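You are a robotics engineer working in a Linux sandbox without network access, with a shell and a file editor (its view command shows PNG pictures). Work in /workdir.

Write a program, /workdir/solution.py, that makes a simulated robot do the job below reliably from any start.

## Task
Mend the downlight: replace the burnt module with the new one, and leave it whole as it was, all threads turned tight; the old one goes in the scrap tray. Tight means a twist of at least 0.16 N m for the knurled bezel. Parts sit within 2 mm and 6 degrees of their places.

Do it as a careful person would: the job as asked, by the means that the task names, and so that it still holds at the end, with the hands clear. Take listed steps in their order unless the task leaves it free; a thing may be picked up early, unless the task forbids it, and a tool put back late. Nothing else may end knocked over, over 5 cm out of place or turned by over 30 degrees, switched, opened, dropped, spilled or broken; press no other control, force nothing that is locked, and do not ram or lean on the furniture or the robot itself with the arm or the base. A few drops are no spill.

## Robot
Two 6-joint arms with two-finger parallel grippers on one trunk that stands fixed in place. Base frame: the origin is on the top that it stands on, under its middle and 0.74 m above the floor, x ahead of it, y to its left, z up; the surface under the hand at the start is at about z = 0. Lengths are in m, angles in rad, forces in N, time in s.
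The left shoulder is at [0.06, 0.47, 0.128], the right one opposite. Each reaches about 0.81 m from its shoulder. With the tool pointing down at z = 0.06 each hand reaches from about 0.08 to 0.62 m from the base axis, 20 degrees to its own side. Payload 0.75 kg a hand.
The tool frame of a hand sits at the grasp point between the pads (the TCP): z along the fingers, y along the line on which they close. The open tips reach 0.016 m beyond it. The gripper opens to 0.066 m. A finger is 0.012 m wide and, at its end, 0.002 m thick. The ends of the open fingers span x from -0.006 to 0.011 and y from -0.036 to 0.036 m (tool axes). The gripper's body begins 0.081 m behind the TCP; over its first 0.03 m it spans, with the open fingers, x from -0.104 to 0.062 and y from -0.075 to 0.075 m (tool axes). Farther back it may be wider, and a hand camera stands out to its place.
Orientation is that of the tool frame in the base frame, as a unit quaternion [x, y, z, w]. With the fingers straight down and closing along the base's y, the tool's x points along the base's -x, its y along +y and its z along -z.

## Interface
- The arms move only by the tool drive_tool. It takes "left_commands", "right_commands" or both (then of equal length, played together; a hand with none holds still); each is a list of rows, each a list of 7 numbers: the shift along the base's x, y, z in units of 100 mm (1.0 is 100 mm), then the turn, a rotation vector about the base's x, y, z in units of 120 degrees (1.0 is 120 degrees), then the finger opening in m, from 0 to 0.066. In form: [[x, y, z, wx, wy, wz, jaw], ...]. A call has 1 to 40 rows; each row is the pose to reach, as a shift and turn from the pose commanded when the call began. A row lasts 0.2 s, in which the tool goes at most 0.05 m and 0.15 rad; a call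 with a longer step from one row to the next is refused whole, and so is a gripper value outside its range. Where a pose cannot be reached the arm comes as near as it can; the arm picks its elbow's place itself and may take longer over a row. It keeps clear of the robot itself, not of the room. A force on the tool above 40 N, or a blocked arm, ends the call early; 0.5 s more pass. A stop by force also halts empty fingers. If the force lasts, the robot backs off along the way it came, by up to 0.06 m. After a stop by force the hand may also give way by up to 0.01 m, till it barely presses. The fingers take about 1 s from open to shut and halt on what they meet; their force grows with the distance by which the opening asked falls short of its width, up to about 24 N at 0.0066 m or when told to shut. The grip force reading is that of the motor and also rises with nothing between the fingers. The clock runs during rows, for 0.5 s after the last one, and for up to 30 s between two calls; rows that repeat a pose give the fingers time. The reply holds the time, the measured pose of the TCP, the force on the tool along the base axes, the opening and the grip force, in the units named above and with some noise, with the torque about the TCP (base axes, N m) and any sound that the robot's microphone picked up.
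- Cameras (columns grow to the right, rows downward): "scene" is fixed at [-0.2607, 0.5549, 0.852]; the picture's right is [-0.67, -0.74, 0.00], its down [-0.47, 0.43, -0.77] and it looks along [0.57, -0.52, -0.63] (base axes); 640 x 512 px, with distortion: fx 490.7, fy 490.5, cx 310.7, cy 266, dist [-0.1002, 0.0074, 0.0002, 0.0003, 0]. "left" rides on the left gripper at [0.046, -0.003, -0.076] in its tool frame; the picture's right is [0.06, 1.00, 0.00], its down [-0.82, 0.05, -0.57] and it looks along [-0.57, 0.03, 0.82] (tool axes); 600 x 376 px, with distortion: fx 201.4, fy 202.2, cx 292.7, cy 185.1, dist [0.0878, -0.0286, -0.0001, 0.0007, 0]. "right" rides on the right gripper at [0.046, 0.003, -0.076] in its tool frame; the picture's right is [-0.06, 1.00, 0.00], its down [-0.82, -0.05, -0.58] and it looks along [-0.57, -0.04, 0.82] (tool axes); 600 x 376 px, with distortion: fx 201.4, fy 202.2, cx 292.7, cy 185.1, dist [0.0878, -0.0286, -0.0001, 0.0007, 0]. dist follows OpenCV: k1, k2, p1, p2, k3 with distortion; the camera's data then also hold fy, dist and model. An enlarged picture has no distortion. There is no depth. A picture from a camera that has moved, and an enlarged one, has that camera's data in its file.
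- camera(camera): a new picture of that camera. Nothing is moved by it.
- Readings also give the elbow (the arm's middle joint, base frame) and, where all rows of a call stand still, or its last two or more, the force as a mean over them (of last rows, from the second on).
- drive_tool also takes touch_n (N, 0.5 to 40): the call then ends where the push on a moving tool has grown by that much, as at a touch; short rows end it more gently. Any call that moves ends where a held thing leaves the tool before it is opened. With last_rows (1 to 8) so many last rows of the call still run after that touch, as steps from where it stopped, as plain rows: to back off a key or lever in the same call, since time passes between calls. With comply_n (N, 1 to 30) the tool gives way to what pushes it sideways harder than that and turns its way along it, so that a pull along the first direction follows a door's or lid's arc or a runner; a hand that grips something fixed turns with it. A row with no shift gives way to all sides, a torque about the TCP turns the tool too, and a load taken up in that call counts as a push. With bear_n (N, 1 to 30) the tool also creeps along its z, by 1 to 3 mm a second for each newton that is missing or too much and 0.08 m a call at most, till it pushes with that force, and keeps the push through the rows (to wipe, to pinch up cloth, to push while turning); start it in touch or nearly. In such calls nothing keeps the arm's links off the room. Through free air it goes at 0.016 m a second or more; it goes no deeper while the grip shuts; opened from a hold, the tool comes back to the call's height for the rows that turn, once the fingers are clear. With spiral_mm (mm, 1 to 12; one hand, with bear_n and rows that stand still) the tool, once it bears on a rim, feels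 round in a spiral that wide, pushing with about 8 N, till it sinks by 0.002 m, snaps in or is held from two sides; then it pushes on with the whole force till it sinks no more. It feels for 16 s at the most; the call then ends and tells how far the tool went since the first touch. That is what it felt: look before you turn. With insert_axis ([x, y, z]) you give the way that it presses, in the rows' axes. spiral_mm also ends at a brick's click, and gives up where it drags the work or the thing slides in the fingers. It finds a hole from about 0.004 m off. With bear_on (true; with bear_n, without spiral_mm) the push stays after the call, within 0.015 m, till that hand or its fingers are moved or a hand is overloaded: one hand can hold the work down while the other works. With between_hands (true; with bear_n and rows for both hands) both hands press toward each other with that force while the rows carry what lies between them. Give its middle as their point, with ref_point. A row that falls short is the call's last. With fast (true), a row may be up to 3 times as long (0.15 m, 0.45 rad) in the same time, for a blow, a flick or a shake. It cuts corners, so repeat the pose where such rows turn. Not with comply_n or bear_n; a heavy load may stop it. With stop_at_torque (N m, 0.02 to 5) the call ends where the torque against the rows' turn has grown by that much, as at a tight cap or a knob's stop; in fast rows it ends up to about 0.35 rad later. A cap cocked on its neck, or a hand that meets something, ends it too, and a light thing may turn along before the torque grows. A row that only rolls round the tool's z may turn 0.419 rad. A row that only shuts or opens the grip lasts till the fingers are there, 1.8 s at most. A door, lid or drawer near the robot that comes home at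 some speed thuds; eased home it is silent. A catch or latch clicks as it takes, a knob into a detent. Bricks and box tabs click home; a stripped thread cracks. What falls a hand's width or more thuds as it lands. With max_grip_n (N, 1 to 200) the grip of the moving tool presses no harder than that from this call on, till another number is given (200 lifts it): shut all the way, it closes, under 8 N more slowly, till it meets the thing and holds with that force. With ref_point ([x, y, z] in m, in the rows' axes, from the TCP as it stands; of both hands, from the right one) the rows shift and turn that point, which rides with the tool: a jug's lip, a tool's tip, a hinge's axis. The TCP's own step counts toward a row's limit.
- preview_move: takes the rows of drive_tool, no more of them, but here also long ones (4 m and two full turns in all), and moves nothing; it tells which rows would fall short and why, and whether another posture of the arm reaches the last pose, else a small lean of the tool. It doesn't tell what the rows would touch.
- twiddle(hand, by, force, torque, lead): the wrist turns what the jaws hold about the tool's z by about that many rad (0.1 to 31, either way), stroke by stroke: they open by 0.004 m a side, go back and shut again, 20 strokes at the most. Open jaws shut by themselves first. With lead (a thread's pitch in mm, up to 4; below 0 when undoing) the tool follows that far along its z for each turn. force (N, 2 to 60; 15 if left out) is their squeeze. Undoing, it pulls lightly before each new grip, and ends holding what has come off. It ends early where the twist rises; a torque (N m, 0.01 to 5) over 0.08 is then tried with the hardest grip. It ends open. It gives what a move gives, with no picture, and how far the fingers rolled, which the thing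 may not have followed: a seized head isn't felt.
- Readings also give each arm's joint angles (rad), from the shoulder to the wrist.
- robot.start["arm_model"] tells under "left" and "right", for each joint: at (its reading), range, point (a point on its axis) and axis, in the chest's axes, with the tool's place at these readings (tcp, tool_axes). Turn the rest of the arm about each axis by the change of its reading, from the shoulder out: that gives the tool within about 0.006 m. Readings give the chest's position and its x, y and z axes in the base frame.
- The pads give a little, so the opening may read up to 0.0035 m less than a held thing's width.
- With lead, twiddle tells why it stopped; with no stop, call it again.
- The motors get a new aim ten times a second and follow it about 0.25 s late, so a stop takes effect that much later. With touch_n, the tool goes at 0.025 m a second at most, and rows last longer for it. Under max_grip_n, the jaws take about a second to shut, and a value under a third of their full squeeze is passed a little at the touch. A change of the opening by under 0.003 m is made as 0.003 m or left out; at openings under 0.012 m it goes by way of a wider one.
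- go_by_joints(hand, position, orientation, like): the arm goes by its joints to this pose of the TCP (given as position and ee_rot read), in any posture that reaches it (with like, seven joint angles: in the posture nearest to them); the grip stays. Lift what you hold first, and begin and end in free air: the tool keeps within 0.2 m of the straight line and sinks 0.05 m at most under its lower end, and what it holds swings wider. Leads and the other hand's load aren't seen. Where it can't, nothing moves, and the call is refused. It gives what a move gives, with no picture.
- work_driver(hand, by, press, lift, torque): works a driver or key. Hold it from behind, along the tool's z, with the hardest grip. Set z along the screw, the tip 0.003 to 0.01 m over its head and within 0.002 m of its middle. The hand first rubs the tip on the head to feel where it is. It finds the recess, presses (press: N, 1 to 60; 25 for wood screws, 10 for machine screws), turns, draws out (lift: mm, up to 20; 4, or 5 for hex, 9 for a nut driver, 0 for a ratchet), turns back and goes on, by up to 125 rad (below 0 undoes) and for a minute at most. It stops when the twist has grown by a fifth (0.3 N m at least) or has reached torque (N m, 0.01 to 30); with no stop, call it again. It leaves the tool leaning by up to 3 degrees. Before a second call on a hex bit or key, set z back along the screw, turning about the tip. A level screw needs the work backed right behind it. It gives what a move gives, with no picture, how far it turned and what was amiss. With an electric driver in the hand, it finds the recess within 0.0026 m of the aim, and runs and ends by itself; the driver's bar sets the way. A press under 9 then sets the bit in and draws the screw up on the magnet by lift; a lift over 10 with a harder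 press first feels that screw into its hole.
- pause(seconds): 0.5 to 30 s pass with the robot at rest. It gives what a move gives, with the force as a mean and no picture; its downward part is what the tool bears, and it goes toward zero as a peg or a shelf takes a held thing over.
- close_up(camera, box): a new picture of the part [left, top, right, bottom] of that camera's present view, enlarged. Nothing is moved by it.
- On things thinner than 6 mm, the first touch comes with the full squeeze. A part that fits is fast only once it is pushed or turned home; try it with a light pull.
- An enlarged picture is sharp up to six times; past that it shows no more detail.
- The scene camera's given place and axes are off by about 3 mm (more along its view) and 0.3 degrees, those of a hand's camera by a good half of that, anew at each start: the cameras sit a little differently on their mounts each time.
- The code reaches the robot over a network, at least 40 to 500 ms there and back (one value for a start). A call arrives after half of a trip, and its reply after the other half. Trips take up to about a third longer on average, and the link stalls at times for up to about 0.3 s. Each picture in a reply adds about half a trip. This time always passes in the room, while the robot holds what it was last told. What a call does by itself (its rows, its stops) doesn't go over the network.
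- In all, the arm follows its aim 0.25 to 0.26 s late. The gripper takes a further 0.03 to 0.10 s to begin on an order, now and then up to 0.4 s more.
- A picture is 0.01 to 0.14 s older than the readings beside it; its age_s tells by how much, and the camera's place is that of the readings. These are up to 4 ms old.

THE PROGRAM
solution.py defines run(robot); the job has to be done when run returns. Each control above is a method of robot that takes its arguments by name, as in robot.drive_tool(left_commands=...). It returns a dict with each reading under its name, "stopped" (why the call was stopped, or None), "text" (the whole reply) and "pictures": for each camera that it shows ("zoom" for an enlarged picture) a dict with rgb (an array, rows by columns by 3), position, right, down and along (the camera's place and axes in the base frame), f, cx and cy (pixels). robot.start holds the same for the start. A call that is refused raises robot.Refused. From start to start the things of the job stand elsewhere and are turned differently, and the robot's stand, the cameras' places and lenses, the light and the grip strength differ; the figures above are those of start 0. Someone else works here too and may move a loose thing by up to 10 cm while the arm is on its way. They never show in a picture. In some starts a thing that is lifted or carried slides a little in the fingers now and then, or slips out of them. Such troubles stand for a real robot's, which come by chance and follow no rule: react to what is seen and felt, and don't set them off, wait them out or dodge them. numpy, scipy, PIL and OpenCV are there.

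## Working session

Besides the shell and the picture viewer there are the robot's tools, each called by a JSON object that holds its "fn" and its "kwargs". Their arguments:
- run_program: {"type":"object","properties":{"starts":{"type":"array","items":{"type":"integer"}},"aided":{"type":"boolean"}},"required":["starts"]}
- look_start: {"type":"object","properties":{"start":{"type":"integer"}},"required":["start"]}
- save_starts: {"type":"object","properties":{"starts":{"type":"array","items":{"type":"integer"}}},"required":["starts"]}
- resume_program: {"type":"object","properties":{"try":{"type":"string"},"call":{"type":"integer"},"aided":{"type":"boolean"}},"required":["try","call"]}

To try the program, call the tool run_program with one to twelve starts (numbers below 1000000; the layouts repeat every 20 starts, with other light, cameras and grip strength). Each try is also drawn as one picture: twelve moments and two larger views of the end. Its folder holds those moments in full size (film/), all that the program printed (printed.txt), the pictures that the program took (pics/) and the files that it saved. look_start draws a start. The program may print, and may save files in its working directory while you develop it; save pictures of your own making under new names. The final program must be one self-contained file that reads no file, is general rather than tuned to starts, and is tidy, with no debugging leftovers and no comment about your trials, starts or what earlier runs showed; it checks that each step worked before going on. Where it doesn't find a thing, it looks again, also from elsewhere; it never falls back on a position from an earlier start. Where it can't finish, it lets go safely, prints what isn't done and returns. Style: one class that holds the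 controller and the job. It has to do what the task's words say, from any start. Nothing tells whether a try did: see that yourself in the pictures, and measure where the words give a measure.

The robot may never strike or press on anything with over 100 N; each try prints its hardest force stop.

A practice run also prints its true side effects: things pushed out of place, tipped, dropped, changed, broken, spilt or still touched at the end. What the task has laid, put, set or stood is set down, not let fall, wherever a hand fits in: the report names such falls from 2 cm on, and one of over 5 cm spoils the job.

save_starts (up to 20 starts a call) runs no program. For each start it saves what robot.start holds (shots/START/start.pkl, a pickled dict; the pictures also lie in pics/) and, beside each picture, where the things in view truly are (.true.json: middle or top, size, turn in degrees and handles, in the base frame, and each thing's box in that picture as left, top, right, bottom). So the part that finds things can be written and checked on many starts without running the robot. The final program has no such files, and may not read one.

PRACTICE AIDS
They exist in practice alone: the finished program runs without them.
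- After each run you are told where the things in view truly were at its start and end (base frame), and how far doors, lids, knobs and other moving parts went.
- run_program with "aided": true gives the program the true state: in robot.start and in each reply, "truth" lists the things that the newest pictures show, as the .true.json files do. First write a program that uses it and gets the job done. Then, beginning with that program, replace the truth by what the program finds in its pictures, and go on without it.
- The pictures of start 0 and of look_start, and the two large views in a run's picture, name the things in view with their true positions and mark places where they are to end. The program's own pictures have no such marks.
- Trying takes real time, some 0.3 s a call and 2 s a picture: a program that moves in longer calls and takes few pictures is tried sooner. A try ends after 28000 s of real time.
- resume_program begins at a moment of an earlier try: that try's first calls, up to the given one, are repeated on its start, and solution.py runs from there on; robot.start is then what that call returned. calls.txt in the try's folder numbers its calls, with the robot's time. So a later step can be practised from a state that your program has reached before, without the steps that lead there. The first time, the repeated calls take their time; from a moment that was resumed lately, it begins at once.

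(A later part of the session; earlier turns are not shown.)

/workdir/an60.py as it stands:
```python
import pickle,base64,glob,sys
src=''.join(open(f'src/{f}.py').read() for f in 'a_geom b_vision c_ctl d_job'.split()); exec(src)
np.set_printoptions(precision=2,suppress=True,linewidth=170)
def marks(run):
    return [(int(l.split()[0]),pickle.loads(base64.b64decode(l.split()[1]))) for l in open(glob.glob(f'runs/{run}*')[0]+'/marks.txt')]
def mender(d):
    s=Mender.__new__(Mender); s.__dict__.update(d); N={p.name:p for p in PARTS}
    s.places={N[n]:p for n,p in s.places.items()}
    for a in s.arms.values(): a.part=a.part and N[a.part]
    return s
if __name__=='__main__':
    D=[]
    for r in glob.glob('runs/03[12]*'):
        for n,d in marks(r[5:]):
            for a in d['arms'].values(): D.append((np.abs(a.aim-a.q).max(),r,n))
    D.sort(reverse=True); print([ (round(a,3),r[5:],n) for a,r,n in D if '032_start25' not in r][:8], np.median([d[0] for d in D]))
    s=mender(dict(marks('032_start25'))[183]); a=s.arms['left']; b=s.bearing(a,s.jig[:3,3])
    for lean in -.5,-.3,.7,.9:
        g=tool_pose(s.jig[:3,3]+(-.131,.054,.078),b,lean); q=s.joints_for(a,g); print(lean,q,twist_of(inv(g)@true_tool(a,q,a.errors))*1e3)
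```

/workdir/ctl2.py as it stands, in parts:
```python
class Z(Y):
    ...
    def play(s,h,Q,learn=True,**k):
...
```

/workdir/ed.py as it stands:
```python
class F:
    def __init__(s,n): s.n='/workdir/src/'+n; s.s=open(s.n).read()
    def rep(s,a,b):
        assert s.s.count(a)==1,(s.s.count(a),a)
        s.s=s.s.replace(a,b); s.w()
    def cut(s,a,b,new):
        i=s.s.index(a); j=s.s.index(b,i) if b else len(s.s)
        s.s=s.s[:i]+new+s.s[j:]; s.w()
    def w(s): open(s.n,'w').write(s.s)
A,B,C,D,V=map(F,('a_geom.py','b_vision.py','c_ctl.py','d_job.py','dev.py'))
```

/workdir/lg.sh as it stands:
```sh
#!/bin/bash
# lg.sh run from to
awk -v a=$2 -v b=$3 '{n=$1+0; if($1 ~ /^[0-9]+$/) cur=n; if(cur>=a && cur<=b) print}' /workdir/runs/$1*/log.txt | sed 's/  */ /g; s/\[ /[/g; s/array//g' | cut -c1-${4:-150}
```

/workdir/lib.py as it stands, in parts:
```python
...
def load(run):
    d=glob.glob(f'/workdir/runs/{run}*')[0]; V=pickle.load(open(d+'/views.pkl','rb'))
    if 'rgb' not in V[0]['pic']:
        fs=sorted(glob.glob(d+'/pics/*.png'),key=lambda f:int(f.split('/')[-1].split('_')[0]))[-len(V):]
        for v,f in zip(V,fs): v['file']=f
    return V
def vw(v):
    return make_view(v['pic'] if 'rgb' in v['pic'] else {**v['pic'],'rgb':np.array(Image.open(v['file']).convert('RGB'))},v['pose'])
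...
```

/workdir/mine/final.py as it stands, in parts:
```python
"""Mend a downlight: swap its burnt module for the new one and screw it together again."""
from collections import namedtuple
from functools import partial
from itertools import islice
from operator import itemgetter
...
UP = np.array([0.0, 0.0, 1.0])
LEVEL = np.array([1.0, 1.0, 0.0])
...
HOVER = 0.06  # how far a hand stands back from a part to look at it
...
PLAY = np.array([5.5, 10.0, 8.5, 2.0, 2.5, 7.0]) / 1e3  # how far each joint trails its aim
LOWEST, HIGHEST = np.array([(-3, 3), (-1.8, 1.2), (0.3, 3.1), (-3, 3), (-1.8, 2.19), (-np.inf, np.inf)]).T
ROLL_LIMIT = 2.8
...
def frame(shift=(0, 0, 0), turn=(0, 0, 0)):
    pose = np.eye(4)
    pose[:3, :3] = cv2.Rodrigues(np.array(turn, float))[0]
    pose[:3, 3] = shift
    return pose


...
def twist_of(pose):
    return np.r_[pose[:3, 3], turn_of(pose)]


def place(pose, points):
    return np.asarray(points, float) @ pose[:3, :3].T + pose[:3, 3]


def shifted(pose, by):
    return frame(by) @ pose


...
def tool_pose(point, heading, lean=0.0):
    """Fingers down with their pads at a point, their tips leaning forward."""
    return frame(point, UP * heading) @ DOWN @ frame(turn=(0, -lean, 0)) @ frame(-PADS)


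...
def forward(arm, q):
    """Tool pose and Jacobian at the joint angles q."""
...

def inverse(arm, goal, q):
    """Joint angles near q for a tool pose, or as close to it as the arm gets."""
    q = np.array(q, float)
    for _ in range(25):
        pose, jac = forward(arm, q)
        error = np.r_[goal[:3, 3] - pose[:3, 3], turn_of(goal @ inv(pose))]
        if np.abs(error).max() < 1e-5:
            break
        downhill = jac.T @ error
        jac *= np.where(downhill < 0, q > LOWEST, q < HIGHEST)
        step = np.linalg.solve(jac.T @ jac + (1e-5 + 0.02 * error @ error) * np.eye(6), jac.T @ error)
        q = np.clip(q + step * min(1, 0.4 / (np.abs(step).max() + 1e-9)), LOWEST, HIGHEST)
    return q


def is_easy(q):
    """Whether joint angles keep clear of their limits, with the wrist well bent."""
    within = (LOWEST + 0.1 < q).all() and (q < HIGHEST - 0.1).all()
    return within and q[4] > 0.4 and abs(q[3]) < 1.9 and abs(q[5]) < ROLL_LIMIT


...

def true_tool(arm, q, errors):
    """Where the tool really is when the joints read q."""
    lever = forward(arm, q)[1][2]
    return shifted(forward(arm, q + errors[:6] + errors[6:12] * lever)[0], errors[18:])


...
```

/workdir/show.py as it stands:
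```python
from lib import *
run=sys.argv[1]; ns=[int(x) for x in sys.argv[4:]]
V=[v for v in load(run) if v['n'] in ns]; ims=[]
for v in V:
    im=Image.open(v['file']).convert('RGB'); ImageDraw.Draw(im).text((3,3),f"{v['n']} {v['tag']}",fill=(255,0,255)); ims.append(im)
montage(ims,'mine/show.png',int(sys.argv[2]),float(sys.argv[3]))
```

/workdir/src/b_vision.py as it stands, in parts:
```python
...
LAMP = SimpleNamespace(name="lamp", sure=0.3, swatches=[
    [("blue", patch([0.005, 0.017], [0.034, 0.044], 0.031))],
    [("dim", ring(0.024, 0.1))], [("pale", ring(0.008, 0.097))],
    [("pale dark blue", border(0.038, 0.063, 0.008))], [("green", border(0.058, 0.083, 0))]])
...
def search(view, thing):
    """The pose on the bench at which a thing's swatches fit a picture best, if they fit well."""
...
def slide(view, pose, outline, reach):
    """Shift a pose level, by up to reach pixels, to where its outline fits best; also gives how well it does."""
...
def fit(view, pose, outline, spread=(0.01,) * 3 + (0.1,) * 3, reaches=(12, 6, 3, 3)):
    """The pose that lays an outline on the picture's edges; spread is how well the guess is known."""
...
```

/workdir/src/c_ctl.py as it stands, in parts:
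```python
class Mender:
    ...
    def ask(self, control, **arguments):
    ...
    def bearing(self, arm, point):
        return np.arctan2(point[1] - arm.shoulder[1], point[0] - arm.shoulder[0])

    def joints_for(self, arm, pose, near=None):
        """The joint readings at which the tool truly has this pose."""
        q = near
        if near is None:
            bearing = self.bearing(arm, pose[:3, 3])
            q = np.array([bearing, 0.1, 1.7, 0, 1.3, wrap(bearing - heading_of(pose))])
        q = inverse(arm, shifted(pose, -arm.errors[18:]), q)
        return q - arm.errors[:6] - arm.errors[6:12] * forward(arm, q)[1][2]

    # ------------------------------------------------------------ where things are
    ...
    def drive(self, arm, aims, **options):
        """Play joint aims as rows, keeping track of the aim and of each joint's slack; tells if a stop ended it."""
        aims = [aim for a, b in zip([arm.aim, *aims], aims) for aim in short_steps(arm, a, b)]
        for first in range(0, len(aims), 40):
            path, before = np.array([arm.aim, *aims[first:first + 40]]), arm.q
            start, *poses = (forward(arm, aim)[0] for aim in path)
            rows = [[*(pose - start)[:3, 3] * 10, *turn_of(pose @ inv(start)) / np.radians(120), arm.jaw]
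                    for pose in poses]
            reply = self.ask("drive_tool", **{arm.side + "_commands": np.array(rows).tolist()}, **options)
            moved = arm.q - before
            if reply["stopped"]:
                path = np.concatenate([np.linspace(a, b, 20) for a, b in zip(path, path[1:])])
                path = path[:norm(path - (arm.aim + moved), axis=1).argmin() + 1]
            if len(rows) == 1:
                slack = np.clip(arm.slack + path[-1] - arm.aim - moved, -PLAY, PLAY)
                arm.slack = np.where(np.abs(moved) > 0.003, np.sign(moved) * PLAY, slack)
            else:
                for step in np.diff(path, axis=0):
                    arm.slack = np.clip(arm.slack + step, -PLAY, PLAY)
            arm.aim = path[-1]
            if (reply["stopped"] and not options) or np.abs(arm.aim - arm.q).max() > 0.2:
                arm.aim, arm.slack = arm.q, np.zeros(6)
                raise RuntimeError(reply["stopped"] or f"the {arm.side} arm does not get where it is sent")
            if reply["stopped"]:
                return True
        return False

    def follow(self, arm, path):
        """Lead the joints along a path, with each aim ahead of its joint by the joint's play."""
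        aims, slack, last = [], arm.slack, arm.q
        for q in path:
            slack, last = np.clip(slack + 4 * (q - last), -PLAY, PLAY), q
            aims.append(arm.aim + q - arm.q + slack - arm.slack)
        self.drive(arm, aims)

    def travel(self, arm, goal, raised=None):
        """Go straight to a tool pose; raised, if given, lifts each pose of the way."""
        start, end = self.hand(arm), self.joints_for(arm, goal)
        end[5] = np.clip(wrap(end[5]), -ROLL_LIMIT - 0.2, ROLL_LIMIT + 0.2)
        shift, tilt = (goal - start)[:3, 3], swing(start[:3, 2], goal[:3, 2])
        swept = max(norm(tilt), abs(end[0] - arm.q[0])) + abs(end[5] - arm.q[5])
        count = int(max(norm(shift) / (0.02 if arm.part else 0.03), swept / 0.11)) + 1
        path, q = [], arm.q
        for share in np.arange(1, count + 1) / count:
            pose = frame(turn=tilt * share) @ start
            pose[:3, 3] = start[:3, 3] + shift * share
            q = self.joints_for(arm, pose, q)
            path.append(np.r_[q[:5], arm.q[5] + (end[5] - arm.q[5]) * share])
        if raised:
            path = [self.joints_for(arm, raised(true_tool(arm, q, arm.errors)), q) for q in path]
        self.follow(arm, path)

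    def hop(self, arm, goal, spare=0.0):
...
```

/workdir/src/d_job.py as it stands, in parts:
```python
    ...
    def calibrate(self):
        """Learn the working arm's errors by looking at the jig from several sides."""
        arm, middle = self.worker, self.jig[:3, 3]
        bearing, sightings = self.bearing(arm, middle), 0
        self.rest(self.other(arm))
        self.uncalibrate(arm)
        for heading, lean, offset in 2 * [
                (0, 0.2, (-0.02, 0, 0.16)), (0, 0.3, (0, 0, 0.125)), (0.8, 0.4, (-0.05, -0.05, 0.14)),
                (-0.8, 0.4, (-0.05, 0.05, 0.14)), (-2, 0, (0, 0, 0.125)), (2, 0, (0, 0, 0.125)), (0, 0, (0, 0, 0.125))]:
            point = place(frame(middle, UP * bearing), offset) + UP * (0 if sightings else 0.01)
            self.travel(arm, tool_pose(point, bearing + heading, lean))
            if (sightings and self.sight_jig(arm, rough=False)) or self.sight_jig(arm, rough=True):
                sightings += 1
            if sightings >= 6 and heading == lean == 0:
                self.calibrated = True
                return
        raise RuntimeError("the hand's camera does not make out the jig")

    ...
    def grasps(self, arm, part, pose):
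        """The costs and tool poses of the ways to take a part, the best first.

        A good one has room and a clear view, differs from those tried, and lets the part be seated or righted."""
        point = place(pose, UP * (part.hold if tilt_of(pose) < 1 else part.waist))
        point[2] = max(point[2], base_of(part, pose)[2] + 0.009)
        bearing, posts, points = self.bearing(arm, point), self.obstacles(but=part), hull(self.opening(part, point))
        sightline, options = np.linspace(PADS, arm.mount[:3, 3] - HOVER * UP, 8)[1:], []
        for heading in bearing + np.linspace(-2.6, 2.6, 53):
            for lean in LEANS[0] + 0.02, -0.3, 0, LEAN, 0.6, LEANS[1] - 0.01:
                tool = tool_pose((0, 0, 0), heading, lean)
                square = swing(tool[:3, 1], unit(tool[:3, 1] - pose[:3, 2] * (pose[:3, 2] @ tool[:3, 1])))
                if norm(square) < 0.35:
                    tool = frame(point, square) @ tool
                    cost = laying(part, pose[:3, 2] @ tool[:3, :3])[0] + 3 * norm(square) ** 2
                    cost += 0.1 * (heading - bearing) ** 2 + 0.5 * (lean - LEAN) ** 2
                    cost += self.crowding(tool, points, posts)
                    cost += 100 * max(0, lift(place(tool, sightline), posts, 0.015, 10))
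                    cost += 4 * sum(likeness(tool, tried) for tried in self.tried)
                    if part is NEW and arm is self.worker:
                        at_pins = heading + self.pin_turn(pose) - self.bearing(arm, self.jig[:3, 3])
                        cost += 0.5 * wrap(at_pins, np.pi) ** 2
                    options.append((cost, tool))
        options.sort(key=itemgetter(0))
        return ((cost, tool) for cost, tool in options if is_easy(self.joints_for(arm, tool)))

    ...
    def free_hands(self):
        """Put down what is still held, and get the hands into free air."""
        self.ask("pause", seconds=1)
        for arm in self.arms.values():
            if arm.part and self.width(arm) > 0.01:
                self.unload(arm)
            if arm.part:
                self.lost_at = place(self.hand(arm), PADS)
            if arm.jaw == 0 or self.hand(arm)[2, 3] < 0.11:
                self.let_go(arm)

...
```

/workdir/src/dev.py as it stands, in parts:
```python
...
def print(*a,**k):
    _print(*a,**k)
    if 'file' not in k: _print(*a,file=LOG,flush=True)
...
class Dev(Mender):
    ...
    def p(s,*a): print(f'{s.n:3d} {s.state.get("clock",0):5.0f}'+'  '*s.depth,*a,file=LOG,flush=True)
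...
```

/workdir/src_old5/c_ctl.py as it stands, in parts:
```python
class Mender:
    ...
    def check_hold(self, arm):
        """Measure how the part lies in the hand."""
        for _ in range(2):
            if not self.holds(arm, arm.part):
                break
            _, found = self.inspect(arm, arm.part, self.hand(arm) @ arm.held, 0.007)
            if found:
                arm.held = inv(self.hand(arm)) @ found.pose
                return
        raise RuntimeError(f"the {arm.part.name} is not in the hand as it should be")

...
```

```bash
cd /workdir; python - <<'E'
from an60 import *
s=mender(marks('035_start72')[5][1]); a=s.arms['left']
print(a.points*1e3,a.axes,a.zero)
for q3 in (0.05,.1,.2,.3,.35,.4,.5,.6,.7,.8,1.0):
    q=np.array([.97,.9,q3,0,2.26-q3,0]); P,J=forward(a,q); w=place(P,inv(a.tool)[:3,:3]@a.points[4]+inv(a.tool)[:3,3])
    print(q3,'reach %.1f'%(norm(w-a.shoulder)*1e3),np.linalg.svd(J)[1][-1].round(3))
print(place(inv(a.tool),a.points[4]))
m=s.jig[:3,3]; b=s.bearing(a,m)
for z in .075,.095,.115,.125,.135,.15:
    print(z,[s.joints_for(a,tool_pose(m+z*UP,b,l))[[1,2,4]] for l in (0,.1,.25)])
E
```

```text
[[ 60.19 470.19  80.  ]
 [ 60.19 470.19 128.  ]
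 [132.38 381.97 411.9 ]
 [258.15 228.35 436.  ]
 [321.03 151.54 448.  ]
 [319.63 153.14 343.3 ]] [[-0.   -0.    1.  ]
 [ 0.77  0.63  0.  ]
 [ 0.77  0.63  0.  ]
 [ 0.63 -0.77  0.12]
 [ 0.77  0.63 -0.  ]
 [-0.01  0.02 -1.  ]] [-0.88  0.19  1.26 -0.    1.71 -0.88]
0.05 reach 604.3 0.018
0.1 reach 605.3 0.012
0.2 reach 605.9 0.001
0.3 reach 605.1 0.013
0.35 reach 604.2 0.019
0.4 reach 602.8 0.025
0.5 reach 599.0 0.037
0.6 reach 593.6 0.049
0.7 reach 586.8 0.06
0.8 reach 578.5 0.072
1.0 reach 557.6 0.094
[-0.   0.  -0.2]
0.075 [array([0.84, 0.71, 1.63]), array([0.72, 0.93, 1.43]), array([0.59, 1.18, 1.16])]
0.095 [array([0.84, 0.63, 1.7 ]), array([0.71, 0.88, 1.49]), array([0.58, 1.14, 1.22])]
0.115 [array([0.87, 0.52, 1.79]), array([0.71, 0.81, 1.56]), array([0.57, 1.09, 1.28])]
0.125 [array([0.89, 0.44, 1.85]), array([0.72, 0.77, 1.59]), array([0.56, 1.06, 1.31])]
0.135 [array([0.94, 0.31, 1.93]), array([0.72, 0.72, 1.63]), array([0.56, 1.03, 1.34])]
0.15 [array([0.92, 0.3 , 1.96]), array([0.74, 0.65, 1.69]), array([0.56, 0.98, 1.39])]
```

```bash
cd /workdir; python - <<'E'
from ed import *
A.rep("from collections import namedtuple\n","from collections import namedtuple\nfrom contextlib import suppress\n")
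A.rep("LOWEST, HIGHEST = np.array([(-3, 3), (-1.8, 1.2), (0.3, 3.1), (-3, 3), (-1.8, 2.19), (-np.inf, np.inf)]).T",
"SAG = np.array([0, 0.012, 0.014, 0, 0, 0])  # how far each joint hangs below its aim\n"
"LOWEST, HIGHEST = np.array([(-3, 3), (-1.78, 1.2), (0.35, 3.08), (-3, 3), (-1.8, 2.18), (-np.inf, np.inf)]).T")
A.rep('''def inverse(arm, goal, q):
    """Joint angles near q for a tool pose, or as close to it as the arm gets."""
    q = np.array(q, float)
    for _ in range(25):
        pose, jac = forward(arm, q)
''','''def inverse(arm, goal, q, offsets=0.0):
    """Readings near q of joints with some offsets, for a tool pose or as close to it as the arm gets."""
    q = np.clip(q, LOWEST, HIGHEST)
    for _ in range(25):
        pose, jac = forward(arm, q + offsets)
''')
A.rep('''def true_tool(arm, q, errors):
    """Where the tool really is when the joints read q."""
    lever = forward(arm, q)[1][2]
    return shifted(forward(arm, q + errors[:6] + errors[6:12] * lever)[0], errors[18:])
''','''def joint_offsets(arm, q, errors):
    return errors[:6] + errors[6:12] * forward(arm, q)[1][2]


def true_tool(arm, q, errors):
    """Where the tool really is when the joints read q."""
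    return shifted(forward(arm, q + joint_offsets(arm, q, errors))[0], errors[18:])
''')
C.rep('''        q = inverse(arm, shifted(pose, -arm.errors[18:]), q)
        return q - arm.errors[:6] - arm.errors[6:12] * forward(arm, q)[1][2]
''','''        for _ in range(2):
            q = inverse(arm, shifted(pose, -arm.errors[18:]), q, joint_offsets(arm, q, arm.errors))
        return q

    def reaches(self, arm, *poses):
        return all(is_easy(self.joints_for(arm, pose)) for pose in poses)
''')
C.rep('''            if (reply["stopped"] and not options) or np.abs(arm.aim - arm.q).max() > 0.2:
                arm.aim, arm.slack = arm.q, np.zeros(6)
''','''            lag = twist_of(inv(forward(arm, arm.q)[0]) @ forward(arm, arm.aim)[0])
            if (reply["stopped"] and not options) or norm(lag[:3]) > 0.06 or norm(lag[3:]) > 0.25:
''')
C.rep('''    def follow(self, arm, path):
        """Lead the joints along a path, with each aim ahead of its joint by the joint's play."""
        aims, slack, last = [], arm.slack, arm.q
        for q in path:
            slack, last = np.clip(slack + 4 * (q - last), -PLAY, PLAY), q
            aims.append(arm.aim + q - arm.q + slack - arm.slack)
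''','''    def halt(self, arm):
        """Aim an arm at the place where it is, since a stop may have left its aim elsewhere."""
        arm.aim, arm.slack = arm.q - SAG, np.zeros(6)
        pose = forward(arm, arm.aim)[0]
        with suppress(RuntimeError):
            self.ask("go_by_joints", hand=arm.side, position=pose[:3, 3].tolist(),
                     orientation=Rotation.from_matrix(pose[:3, :3]).as_quat().tolist(),
                     like=np.insert(arm.aim * arm.signs, 2, 0).tolist())

    def follow(self, arm, path):
        """Lead the joints along a path, with each aim ahead of its joint by the joint's play."""
        aims, slack, last = [], arm.slack, arm.q
        for q in path:
            slack, last = np.clip(slack + 4 * (q - last), -PLAY, PLAY), q
            aims.append(arm.aim + q - arm.q + slack - arm.slack)
''')
C.rep('''            path.append(np.r_[q[:5], arm.q[5] + (end[5] - arm.q[5]) * share])
        if raised:
''','''            path.append(np.r_[q[:5], arm.q[5] + (end[5] - arm.q[5]) * share])
        if min(q[4] for q in path) < 0.25 < end[4]:
            path = np.linspace(arm.q, end, count + 1)[1:]
        if raised:
''')
C.rep('''        """Go straight to a tool pose; raised, if given, lifts each pose of the way."""''',
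'''        """Go straight to a tool pose, unless that stretches the wrist out; raised lifts each pose of the way."""''')
D.rep("if is_easy(self.joints_for(arm, tool)))","if self.reaches(arm, tool, tool @ frame(-HOVER * UP)))")
D.rep('''        self.ask("pause", seconds=1)
        for arm in self.arms.values():
''','''        self.ask("pause", seconds=1)
        for arm in self.arms.values():
            self.halt(arm)
''')
D.rep('''        for heading, lean, offset in 2 * [
                (0, 0.2, (-0.02, 0, 0.16)), (0, 0.3, (0, 0, 0.125)), (0.8, 0.4, (-0.05, -0.05, 0.14)),
                (-0.8, 0.4, (-0.05, 0.05, 0.14)), (-2, 0, (0, 0, 0.125)), (2, 0, (0, 0, 0.125)), (0, 0, (0, 0, 0.125))]:
''','''        for heading, lean, offset in 2 * [
                (0, 0.2, (-0.02, 0, 0.16)), (0, 0.3, (0, 0, 0.125)), (0.8, 0.4, (-0.05, -0.05, 0.14)),
                (-0.8, 0.4, (-0.05, 0.05, 0.14)), *((turn, 0, (-0.005, 0, 0.125)) for turn in (-2, 2, 0))]:
''')
E
grep -n "sight" runs/036_start79/log.txt | sed 's/  */ /g' | cut -c1-200 | sed -n 1,60p
```

```text
11: 7 9 sight scene [ 155. -211.43 0. ] ['new '] share 0.86 score 157 new module at [ 153.13 -213.94 -0.17] tilt 0.1 yaw -177.3
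114: 97 176 sight right [343.25 -38.23 79.08] ['burn', 'refl', 'lens', 'refl', 'beze'] share 0.88 score 133 bezel at [ 0.12 0.23 53.44] tilt 1.0 yaw 0.0
170:142 224 sight right [344. -38. 0.] ['burn', 'refl', 'lens', 'refl', 'beze'] share 0.89 score 192 reflector with its lens at [-1.58 -0.75 71.44] tilt 1.0 yaw 0.0
174:144 224 sight scene [238.12 -81.04 0. ] ['beze'] share 0.95 score 152 bezel at [245.32 -83.85 -1.85] tilt 0.3 yaw -0.0
180:146 231 sight right [342.42 -38.75 84.83] ['burn', 'refl', 'lens', 'refl'] share 0.88 score 191 reflector with its lens at [-0.96 -1.4 70.43] tilt 1.0 yaw -0.0
182:148 239 sight right [343.04 -39.4 83.81] ['burn', 'refl', 'lens', 'refl'] share 0.89 score 195 reflector with its lens at [-1.46 -1.02 71.02] tilt 1.5 yaw 0.0
184:150 247 sight right [342.54 -39.02 84.59] ['burn', 'refl', 'lens', 'refl'] share 0.88 score 192 reflector with its lens at [-0.82 -1.55 70.55] tilt 1.1 yaw -0.0
224:181 285 sight right [230.05 18.3 13.58] ['refl', 'lens', 'refl'] share 0.86 score 181 reflector with its lens at [229.11 19.88 0.65] tilt 0.3 yaw 0.0
231:184 290 sight right [344. -38. 67.5] ['burn'] share 0.86 score 143 burnt module at [-0.37 -0.1 59.9 ] tilt 0.9 yaw -180.0
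264:206 315 sight right [344. -38. 0.] ['burn'] None
266:208 319 sight right [344. -38. 0.] ['burn'] None
268:210 325 sight right [344. -38. 0.] ['burn'] None
273:213 325 sight left [270. 145. 0.] ['burn'] None
274:214 325 sight left [280. 290. 0.] ['burn'] None
275:215 325 sight left [266.67 231.67 0. ] ['burn'] None
280:218 334 sight right [344. -38. 0.] ['burn'] None
282:220 338 sight right [344. -38. 0.] ['burn'] None
284:222 344 sight right [344. -38. 0.] ['burn'] None
290:226 350 sight scene [ 292.5 -120. 0. ] ['burn'] share 0.81 score 129 burnt module at [ 299.93 -109.13 -1.16] tilt 0.2 yaw 0.0
297:229 356 sight right [ 299.93 -109.13 7.59] ['burn'] None
301:231 356 sight scene [ 287.5 -120. 0. ] ['burn'] share 0.80 score 127 burnt module at [ 299.79 -109.33 -0.85] tilt 0.3 yaw -180.0
309:235 368 sight right [ 299.79 -109.33 7.59] ['burn'] None
314:238 368 sight left [270. 145. 0.] ['burn'] None
315:239 368 sight left [280. 290. 0.] ['burn'] None
316:240 368 sight left [265. 227.5 0. ] ['burn'] None
318:242 368 sight right [ 105. -165. 0.] ['burn'] share 0.52 score 48 burnt module at [ 112.21 -164.49 -0.49] tilt 0.2 yaw -0.0
325:245 382 sight right [ 112.21 -164.49 7.57] ['burn'] share 0.59 score 67 burnt module at [ 115.13 -180.17 0.17] tilt 1.4 yaw 180.0
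327:247 385 sight right [ 115.13 -180.17 8.16] ['burn'] share 0.56 score 59 burnt module at [ 116.93 -180.35 -0.11] tilt 1.5 yaw 180.0
359:268 413 sight right [344. -38. 0.] ['burn'] None
361:270 416 sight right [344. -38. 0.] ['burn'] None
363:272 422 sight right [344. -38. 0.] ['burn'] None
368:275 422 sight left [270. 145. 0.] ['burn'] None
369:276 422 sight left [280. 290. 0.] ['burn'] None
370:277 422 sight left [266. 231. 0.] ['burn'] None
375:280 432 sight right [344. -38. 0.] ['burn'] None
377:282 435 sight right [344. -38. 0.] ['burn'] None
379:284 441 sight right [344. -38. 0.] ['burn'] None
385:288 447 sight scene [ 290. -120. 0.] ['burn'] share 0.79 score 123 burnt module at [ 300.16 -109. -1.77] tilt 0.5 yaw 0.0
392:291 456 sight right [ 300.16 -109. 7.66] ['burn'] None
396:293 456 sight scene [ 281.67 -106.67 0. ] ['burn'] None
398:295 456 sight left [270. 145. 0.] ['burn'] None
399:296 456 sight left [280. 290. 0.] ['burn'] None
400:297 456 sight left [265. 231.25 0. ] ['burn'] None
402:299 456 sight right [283.33 -98.33 0. ] ['burn'] share 0.74 score 107 burnt module at [274.6 -87.27 -0.89] tilt 0.3 yaw -0.2
410:303 471 sight right [274.6 -87.27 6.73] ['burn'] share 0.78 score 119 burnt module at [271.75 -89.79 -2.12] tilt 2.8 yaw 180.0
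412:305 478 sight right [271.75 -89.79 6.37] ['burn'] share 0.81 score 128 burnt module at [272.03 -90.76 -2.58] tilt 3.4 yaw -0.0
414:307 486 sight right [272.03 -90.76 6.12] ['burn'] share 0.78 score 118 burnt module at [272. -89.99 -2.05] tilt 2.8 yaw -0.0
431:317 505 sight right [344. -38. 0.] ['burn'] None
433:319 509 sight right [344. -38. 0.] ['burn'] None
435:321 515 sight right [344. -38. 0.] ['burn'] None
440:324 515 sight left [270. 145. 0.] ['burn'] None
441:325 515 sight left [280. 290. 0.] ['burn'] None
442:326 515 sight left [265. 228.75 0. ] ['burn'] None
447:329 524 sight right [344. -38. 0.] ['burn'] None
449:331 528 sight right [344. -38. 0.] ['burn'] None
451:333 534 sight right [344. -38. 0.] ['burn'] None
457:337 540 sight scene [ 290. -120. 0.] ['burn'] share 0.79 score 124 burnt module at [ 300.17 -108.99 -1.77] tilt 0.4 yaw 0.0
464:340 546 sight right [ 300.17 -108.99 7.65] ['burn'] None
469:343 546 sight left [270. 145. 0.] ['burn'] None
470:344 546 sight left [280. 290. 0.] ['burn'] None
```

```bash
cd /workdir; python show.py 036_start79 3 0.6 226 229 235 242 245 291 299 303 340; ./lg.sh 036_start79 226 236 | head -30; ./lg.sh 036_start79 299 316 | head -40
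```

```text
226 350 sight scene [292.5 -120. 0. ] ['burn'] share 0.81 score 129 burnt module at [299.93 -109.13 -1.16] tilt 0.2 yaw 0.0
226 350 ==== step {'new ': [153, -214, 8, 0], 'beze': [245, -84, 26, 0], 'refl': [229, 20, 9, 0], 'lens': [229, 20, 20, 0], 'burn': [300, -109, 8, 0]}
226 350 TAKE burnt module
226 350 REST left
226 350 APPROACH right burnt module 
227 355 travel err [-1.5 2. 55.9] r [-27.9 -67.5 122.3] tilt [-16.9 -2. ] q6 0.59 F [-2.3, -2.7, -0.6] M [-0.01, -0.04, 0.04] w 0.0581
228 356 travel err [2.3 0.2 -0.4] r [-24.1 -69.2 66. ] tilt [-17. -1.5] q6 0.55 F [-0.4, 1.6, 1.7] M [-0.04, -0.02, -0.05] w 0.0581
229 356 sight right [299.93 -109.13 7.59] ['burn'] None
229 356 ==== step {'new ': [153, -214, 8, 0], 'beze': [245, -84, 26, 0], 'refl': [229, 20, 9, 0], 'lens': [229, 20, 20, 0]}
229 356 FIND
229 356 scan scene burnt module
231 356 sight scene [287.5 -120. 0. ] ['burn'] share 0.80 score 127 burnt module at [299.79 -109.33 -0.85] tilt 0.3 yaw -180.0
231 356 ==== step {'new ': [153, -214, 8, 0], 'beze': [245, -84, 26, 0], 'refl': [229, 20, 9, 0], 'lens': [229, 20, 20, 0], 'burn': [300, -109, 8, 0]}
231 356 TAKE burnt module
231 356 REST left
231 356 APPROACH right burnt module 
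232 359 travel err [-0.7 -1.4 -1.7] r [-24.9 -70.1 124. ] tilt [-17.1 -1.5] q6 0.58 F [0.3, 0.1, -1.0] M [0.02, 0.01, 0.06] w 0.0581
233 366 travel err [0.1 0. 42.4] r [-44.2 -71.1 111.4] tilt [-0. -0.5] q6 -2.51 F [2.4, 3.7, 0.4] M [-0.02, 0.08, -0.02] w 0.0581
234 368 travel err [-0.5 0.8 0.7] r [-44.7 -70.2 69.7] tilt [-0. -0.1] q6 -2.51 F [-0.2, 0.9, 1.8] M [0.0, -0.02, -0.06] w 0.0581
235 368 sight right [299.79 -109.33 7.59] ['burn'] None
235 368 ==== step {'new ': [153, -214, 8, 0], 'beze': [245, -84, 26, 0], 'refl': [229, 20, 9, 0], 'lens': [229, 20, 20, 0]}
235 368 FIND
235 368 scan scene burnt module
236 368 scan left burnt module
299 456 sight right [283.33 -98.33 0. ] ['burn'] share 0.74 score 107 burnt module at [274.6 -87.27 -0.89] tilt 0.3 yaw -0.2
299 456 ==== step {'new ': [153, -214, 8, 0], 'beze': [245, -84, 26, 0], 'refl': [229, 20, 9, 0], 'lens': [229, 20, 20, 0], 'burn': [275, -87, 7, 0]}
299 456 TAKE burnt module
299 456 REST left
299 456 APPROACH right burnt module 
300 468 travel err [4.7 3.4 0.1] r [-41.1 -69.7 108.5] tilt [0.1 -0.5] q6 -2.51 F [0.7, -0.3, -1.8] M [-0.01, 0.01, 0.04] w 0.0581
301 470 travel err [0.1 -2.2 71.4] r [-35.4 -54.2 129. ] tilt [-31.7 2.4] q6 -2.38 F [-4.2, -3.2, -0.1] M [-0.04, -0.02, 0.05] w 0.0581
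302 471 travel err [-0.9 0. -2.6] r [-36.6 -52. 55.3] tilt [-32.7 2.7] q6 -2.46 F [0.4, -0.3, 0.5] M [-0.07, 0.05, -0.01] w 0.0581
303 471 sight right [274.6 -87.27 6.73] ['burn'] share 0.78 score 119 burnt module at [271.75 -89.79 -2.12] tilt 2.8 yaw 180.0
304 478 travel err [-0.8 0.4 -0.3] r [-35. -58.3 53.4] tilt [-36.6 6.4] q6 0.78 F [-1.1, 0.2, 1.5] M [-0.01, 0.03, 0.02] w 0.0581
305 478 sight right [271.75 -89.79 6.37] ['burn'] share 0.81 score 128 burnt module at [272.03 -90.76 -2.58] tilt 3.4 yaw -0.0
306 486 travel err [1.2 1.6 -0.6] r [-37.3 -57.7 56.4] tilt [-31.8 6.3] q6 -2.31 F [4.1, 4.3, 0.2] M [-0.04, 0.01, -0.04] w 0.0581
307 486 sight right [272.03 -90.76 6.12] ['burn'] share 0.78 score 118 burnt module at [272. -89.99 -2.05] tilt 2.8 yaw -0.0
307 486 GRASP right burnt module 
308 493 travel err [-1.8 3.5 8.5] r [-73.9 -48.3 35.5] tilt [-36.7 7.1] q6 0.74 F [-3.9, -4.8, 12.5] M [0.73, -0.67, 0.11] w 0.0575
308 493 CREEP right 0.007
309 494 . -7.0 r [-73.9 -48.2 35.3] tilt [-36.6 7.3] q6 0.74 F [-5.7, -2.4, 15.0] M [0.75, -0.63, 0.3] w 0.0575
310 495 . -7.0 r [-74. -48.1 35.2] tilt [-36.5 7.4] q6 0.74 F [-7.5, -3.7, 21.3] M [1.11, -0.88, 0.09] w 0.0572
Trouble: the fingers meet something on their way to the burnt module.
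310 495 ==== recover {'new ': [153, -214, 8, 0], 'beze': [245, -84, 26, 0], 'refl': [229, 20, 9, 0], 'lens': [229, 20, 20, 0]}
311 496 LET_GO right
311 496 CREEP right 0.008
312 497 . 8.0 r [-74.5 -48.6 37.5] tilt [-36.9 6.2] q6 0.78 F [-9.4, -4.0, 10.7] M [0.68, -0.53, 0.19] w 0.0575
313 498 . 8.0 r [-73.1 -51. 38.6] tilt [-36.9 5.4] q6 0.79 F [-4.4, -1.9, 1.2] M [0.24, -0.07, 0.15] w 0.0581
314 499 travel err [8. -7.3 -7.7] r [-65.1 -58.2 48.9] tilt [-37.1 5.6] q6 0.81 F [-0.1, 0.1, -1.9] M [0.08, -0.02, 0.04] w 0.0581
314 499 REVIEW
314 499 REST left
315 500 travel err [-0.5 0.5 -0.7] r [-65.6 -57.7 112.8] tilt [-37.2 5.8] q6 0.89 F [0.0, 1.5, -2.0] M [0.0, -0.05, 0.05] w 0.0659
316 505 travel err [-2.3 0.5 0.4] r [-2.4 0.4 130.4] tilt [7. 11.8] q6 -0.22 F [2.3, 3.7, 0.3] M [-0.04, 0.02, -0.05] w 0.0659
```

View /workdir/mine/show.png

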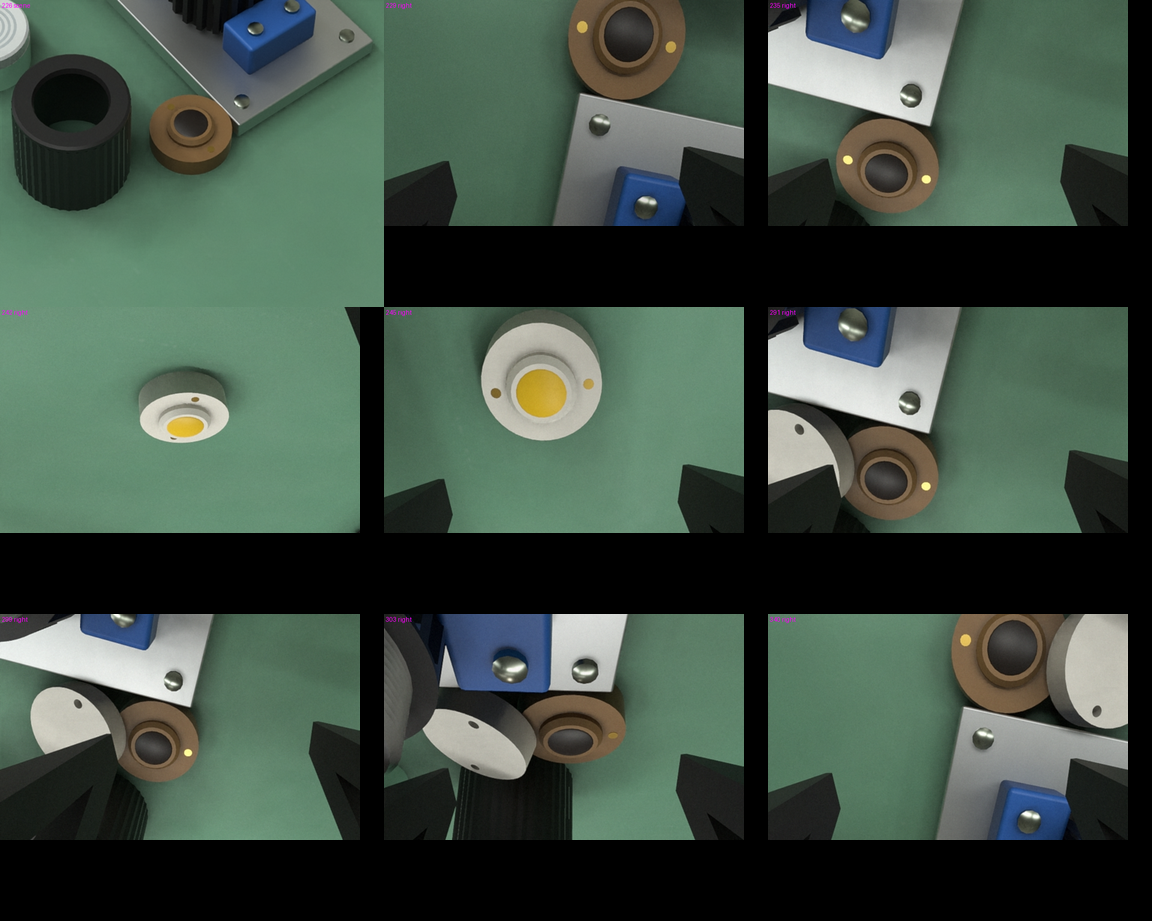

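```bash
cd /workdir; ls runs/036_start79 shots | head -80; ls shots/0; cat shots/0/pics/*scene*.true.json 2>/dev/null | head -c 1500; ls shots/0/*
```

```text
runs/036_start79:
calls.txt
film
film.png
log.pkl
log.txt
marks.txt
pics
printed.txt
solution.py
views.pkl

shots:
0
1
10
11
12
13
14
15
16
17
18
19
2
3
4
5
6
7
8
9
pics
start.pkl
{"time_s": 0.0, "things": [{"name": "new module", "centre": [0.236, -0.304, 0.008], "size": [0.041, 0.041, 0.015], "yaw": 68.0, "tilt": 0, "foot_top_z": [0.0, 0.015], "box": [420, 280, 436, 295]}, {"name": "frosted lens", "centre": [0.367, -0.15, 0.091], "size": [0.045, 0.045, 0.013], "yaw": -90.0, "tilt": 0, "foot_top_z": [0.084, 0.097], "box": [345, 257, 360, 265]}, {"name": "knurled bezel", "centre": [0.367, -0.15, 0.074], "size": [0.057, 0.057, 0.052], "yaw": -90.0, "tilt": 0, "foot_top_z": [0.049, 0.1], "box": [340, 254, 364, 284]}, {"name": "scrap tray", "top": [0.357, 0.135, 0.004], "size": [0.118, 0.088], "yaw": -87.0}, {"name": "leaflet", "centre": [0.551, -0.249, 0.133], "size": [0.42, 0.193, 0.265], "yaw": -87.0, "tilt": 0, "foot_top_z": [0.0, 0.265], "box": [252, 131, 399, 294]}, {"name": "screw holder", "centre": [0.267, 0.71, 0.008], "size": [0.19, 0.04, 0.016], "yaw": -90.0, "tilt": 0, "foot_top_z": [0.0, 0.016], "box": [22, 501, 88, 541]}, {"name": "scrap tray", "centre": [0.357, 0.135, 0.018], "size": [0.15, 0.12, 0.035], "yaw": -87.0, "tilt": 0, "foot_top_z": [0.0, 0.035], "box": [224, 312, 304, 376]}]}shots/0/start.pkl

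shots/0/pics:
000_left.json
000_left.png
000_left.true.json
000_right.json
000_right.png
000_right.true.json
000_scene.json
000_scene.png
000_scene.true.json
```

{"fn": "save_starts", "kwargs": {"starts": [61,62,63,64,65,66,67,68,69,70,71,72,73,74,75,76,77,78,79,60]}}

```text
shots/61: start.pkl, pics/000_scene.true.json, pics/000_right.true.json, pics/000_left.true.json
shots/62: start.pkl, pics/000_scene.true.json, pics/000_right.true.json, pics/000_left.true.json
shots/63: start.pkl, pics/000_scene.true.json, pics/000_right.true.json, pics/000_left.true.json
shots/64: start.pkl, pics/000_scene.true.json, pics/000_right.true.json, pics/000_left.true.json
shots/65: start.pkl, pics/000_scene.true.json, pics/000_right.true.json, pics/000_left.true.json
shots/66: start.pkl, pics/000_scene.true.json, pics/000_right.true.json, pics/000_left.true.json
shots/67: start.pkl, pics/000_scene.true.json, pics/000_right.true.json, pics/000_left.true.json
shots/68: start.pkl, pics/000_scene.true.json, pics/000_right.true.json, pics/000_left.true.json
shots/69: start.pkl, pics/000_scene.true.json, pics/000_right.true.json, pics/000_left.true.json
shots/70: start.pkl, pics/000_scene.true.json, pics/000_right.true.json, pics/000_left.true.json
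shots/71: start.pkl, pics/000_scene.true.json, pics/000_right.true.json, pics/000_left.true.json
shots/72: start.pkl, pics/000_scene.true.json, pics/000_right.true.json, pics/000_left.true.json
shots/73: start.pkl, pics/000_scene.true.json, pics/000_right.true.json, pics/000_left.true.json
shots/74: start.pkl, pics/000_scene.true.json, pics/000_right.true.json, pics/000_left.true.json
shots/75: start.pkl, pics/000_scene.true.json, pics/000_right.true.json, pics/000_left.true.json
shots/76: start.pkl, pics/000_scene.true.json, pics/000_right.true.json, pics/000_left.true.json
shots/77: start.pkl, pics/000_scene.true.json, pics/000_right.true.json, pics/000_left.true.json
shots/78: start.pkl, pics/000_scene.true.json, pics/000_right.true.json, pics/000_left.true.json
shots/79: start.pkl, pics/000_scene.true.json, pics/000_right.true.json, pics/000_left.true.json
shots/60: start.pkl, pics/000_scene.true.json, pics/000_right.true.json, pics/000_left.true.json
```

```bash
cd /workdir; cat > an70.py <<'E'
from lib import *
ims=[]
for d in sorted(glob.glob('runs/03[3-6]*')):
    k=int(d.split('start')[1])
    T=json.load(open(f'shots/{k if k>=60 else k%20}/pics/000_scene.true.json'))['things']
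    tb=np.array([t for t in T if t['name']=='knurled bezel'][0]['centre'])
    try: V=load(d[5:])
    except Exception as e: continue
    v=[v for v in V if v['centre'] is not None][0]; view=vw(v)
    rough=search(vw(V[0]),LAMP)
    if rough is None: print(d,'no'); continue
    s,sc=slide(view,rough,lamp_outline,60)
    f=fit(view,s,lamp_outline,(0.02,0.02,0.02,1e-4,1e-4,0.15),(20,12,6,3))
    g=fit(view,s,lamp_outline,(0.02,0.02,1e-4,1e-4,1e-4,0.15),(20,12,6,3))
    eye=view.pose[:3,3]; p=f.pose[:3,3]; onb=eye+(p-eye)*eye[2]/(eye[2]-p[2])
    print(d[5:],'rough',((rough[:3,3]-tb)[:2]*1e3).round(0),'fit',((p-tb*LEVEL)*1e3).round(0),'%.2f'%f.share,'ray',((onb-tb)[:2]*1e3).round(0),'z0',((g.pose[:3,3]-tb*LEVEL)*1e3).round(0),'%.2f'%g.share, (view.pose[:3,3]*1e3).round())
E
python an70.py
```

```text
033_start22 rough [5. 6.] fit [8. 5. 3.] 0.99 ray [10.  6.] z0 [10.  6.  0.] 0.99 [-264. -510.  780.]
033_start24 rough [ 1. 10.] fit [10.  3. -7.] 0.97 ray [4. 9.] z0 [ 4.  8. -0.] 0.72 [-486.  656.  961.]
033_start25 rough [-0. -2.] fit [ 1. -3.  3.] 0.98 ray [ 2. -1.] z0 [ 2. -1.  0.] 0.97 [ -42. -477.  756.]
033_start27 rough [-2.  9.] fit [ 0.  9. -2.] 0.99 ray [-1.  9.] z0 [-0.  9. -0.] 0.98 [ -47. -386.  917.]
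033_start28 rough [ 1. -2.] fit [-0. -3.  2.] 0.91 ray [ 1. -3.] z0 [ 1. -3.  0.] 0.95 [  59. -198.  970.]
033_start29 rough [-12.   3.] fit [-9.  2. -4.] 0.72 ray [-10.   1.] z0 [-10.   1.  -0.] 0.70 [ -32. -188. 1293.]
033_start31 rough [-1.  0.] fit [ 3. -5. -5.] 0.94 ray [ 0. -1.] z0 [ 0. -1. -0.] 0.89 [-525. 1004. 1328.]
033_start32 rough [-10.   7.] fit [-3.  9. -3.] 0.98 ray [-7.  7.] z0 [-7.  7. -0.] 0.97 [-775. -716. 1124.]
033_start33 rough [-7.  0.] fit [ 0.  0. -4.] 0.98 ray [-2. -1.] z0 [-2. -1. -0.] 0.86 [ -78. -181.  788.]
033_start34 rough [17. -8.] fit [22. -6. -4.] 0.90 ray [19. -8.] z0 [19. -8. -0.] 0.86 [-414. -647. 1371.]
033_start35 rough [-11.   4.] fit [-4.  8. -6.] 0.99 ray [-7.  4.] z0 [-7.  4. -0.] 0.98 [-413. -872. 1388.]
033_start55 rough [ 0. -3.] fit [ 1. -1.  2.] 0.97 ray [ 3. -3.] z0 [ 3. -3.  0.] 0.90 [-330.  570.  641.]
runs/034_start36 no
034_start37 rough [-7.  2.] fit [-2.  5. -4.] 0.98 ray [-5.  2.] z0 [-5.  2. -0.] 0.94 [-519. -787. 1142.]
034_start38 rough [-7. 14.] fit [-7.  9.  3.] 0.91 ray [-5. 13.] z0 [-5. 13.  0.] 0.76 [  89. -720.  407.]
034_start39 rough [-8. -3.] fit [-6. -4.  0.] 0.98 ray [-6. -4.] z0 [-6. -4.  0.] 0.98 [-341.  477.  720.]
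034_start40 rough [-0.  5.] fit [ 6. -2. -7.] 0.97 ray [2. 4.] z0 [ 2.  4. -0.] 0.78 [-125.  648.  858.]
034_start41 rough [5. 4.] fit [5. 3. 1.] 0.98 ray [6. 1.] z0 [6. 1. 0.] 0.98 [-78. 619. 799.]
034_start42 rough [-8. -3.] fit [-2. -1. -5.] 0.98 ray [-6. -3.] z0 [-6. -3. -0.] 0.70 [-400. -560.  744.]
034_start43 rough [-1.  2.] fit [0. 2. 0.] 0.99 ray [0. 2.] z0 [0. 2. 0.] 0.99 [-159.  400.  837.]
034_start44 rough [9. 2.] fit [11.  2.  0.] 0.98 ray [12.  1.] z0 [12.  1.  0.] 0.98 [-333.  480.  688.]
034_start45 rough [-11.   4.] fit [-5.  6. -5.] 0.98 ray [-8.  4.] z0 [-8.  4. -0.] 0.78 [ -81. -465.  820.]
034_start46 rough [ 7. -2.] fit [6. 1. 3.] 0.97 ray [ 9. -2.] z0 [ 9. -2.  0.] 0.80 [-296.  560.  610.]
034_start50 rough [ 3. 16.] fit [-2.  9. 10.] 0.86 ray [ 5. 15.] z0 [ 5. 15.  0.] 0.57 [-396. -548.  984.]
035_start61 rough [-0. -1.] fit [ 1. -1. -1.] 0.97 ray [ 0. -0.] z0 [ 0. -0. -0.] 0.96 [-34.  29. 909.]
035_start62 rough [3. 2.] fit [ 3. -1.  2.] 0.98 ray [5. 0.] z0 [5. 0. 0.] 0.94 [-448. -442.  670.]
035_start63 rough [-7.  2.] fit [-4.  3. -6.] 0.99 ray [-6.  0.] z0 [-6. -0. -0.] 0.73 [ -20. -472.  873.]
035_start64 rough [-2.  1.] fit [ 4. -2. -2.] 0.98 ray [ 2. -0.] z0 [ 2. -0. -0.] 0.87 [-338.  525.  631.]
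035_start65 rough [2. 1.] fit [ 2. -0.  1.] 0.99 ray [2. 0.] z0 [2. 0. 0.] 0.99 [ -92. -448.  763.]
035_start66 rough [-0. -5.] fit [-1. -4.  2.] 0.97 ray [-0. -5.] z0 [-0. -5.  0.] 0.91 [-131.  506.  795.]
035_start67 rough [-4.  1.] fit [-3.  0. -0.] 0.92 ray [-3.  1.] z0 [-3.  1. -0.] 0.92 [-60. 224. 837.]
035_start68 rough [-15.   0.] fit [-5. -7. -6.] 0.98 ray [-13.  -2.] z0 [-12.  -2.  -0.] 0.86 [-790.  776.  954.]
035_start69 rough [ 9. -6.] fit [1. 1. 7.] 0.97 ray [ 8. -5.] z0 [ 8. -4.  0.] 0.53 [-246.  448.  605.]
035_start70 rough [-1.  0.] fit [ 0. -2. -5.] 0.99 ray [-2. -2.] z0 [-2. -2. -0.] 0.82 [-105.   13.  964.]
035_start71 rough [-12.  -1.] fit [-6.  1. -4.] 0.98 ray [-8. -2.] z0 [-8. -2. -0.] 0.91 [-207. -528.  799.]
035_start72 rough [-3. -6.] fit [  5.  -1. -12.] 0.99 ray [-1. -6.] z0 [-1. -6. -0.] 0.51 [-215. -448. 1152.]
036_start32 rough [-10.   7.] fit [-3.  9. -3.] 0.98 ray [-7.  7.] z0 [-7.  7. -0.] 0.97 [-775. -716. 1124.]
036_start33 rough [-7.  0.] fit [ 0.  0. -4.] 0.98 ray [-2. -1.] z0 [-2. -1. -0.] 0.86 [ -78. -181.  788.]
036_start35 rough [-11.   4.] fit [-4.  8. -6.] 0.99 ray [-7.  4.] z0 [-7.  4. -0.] 0.98 [-413. -872. 1388.]
036_start40 rough [-0.  5.] fit [ 6. -2. -7.] 0.97 ray [2. 4.] z0 [ 2.  4. -0.] 0.78 [-125.  648.  858.]
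036_start42 rough [-8. -3.] fit [-2. -1. -5.] 0.98 ray [-6. -3.] z0 [-6. -3. -0.] 0.70 [-400. -560.  744.]
036_start73 rough [-5.  2.] fit [ 0.  3. -4.] 0.99 ray [-2.  2.] z0 [-2.  2. -0.] 0.89 [  -4. -231.  806.]
036_start74 rough [ 1. -2.] fit [ 3.  0. -3.] 0.98 ray [ 0. -2.] z0 [ 1. -1. -0.] 0.86 [-216. -382.  611.]
036_start75 rough [-13.  -2.] fit [-7.  3. -6.] 0.83 ray [-11.  -2.] z0 [-11.  -2.  -0.] 0.63 [-260. -793.  960.]
036_start76 rough [-4.  5.] fit [-1.  7. -1.] 0.97 ray [-2.  5.] z0 [-2.  5. -0.] 0.96 [ 137. -690.  594.]
036_start77 rough [-3.  6.] fit [-0.  5.  1.] 0.99 ray [0. 5.] z0 [0. 5. 0.] 0.98 [-113. -318.  715.]
036_start78 rough [-1.  2.] fit [ 3.  2. -2.] 0.72 ray [2. 0.] z0 [ 2.  0. -0.] 0.73 [-178. -651. 1001.]
runs/036_start79 no
```

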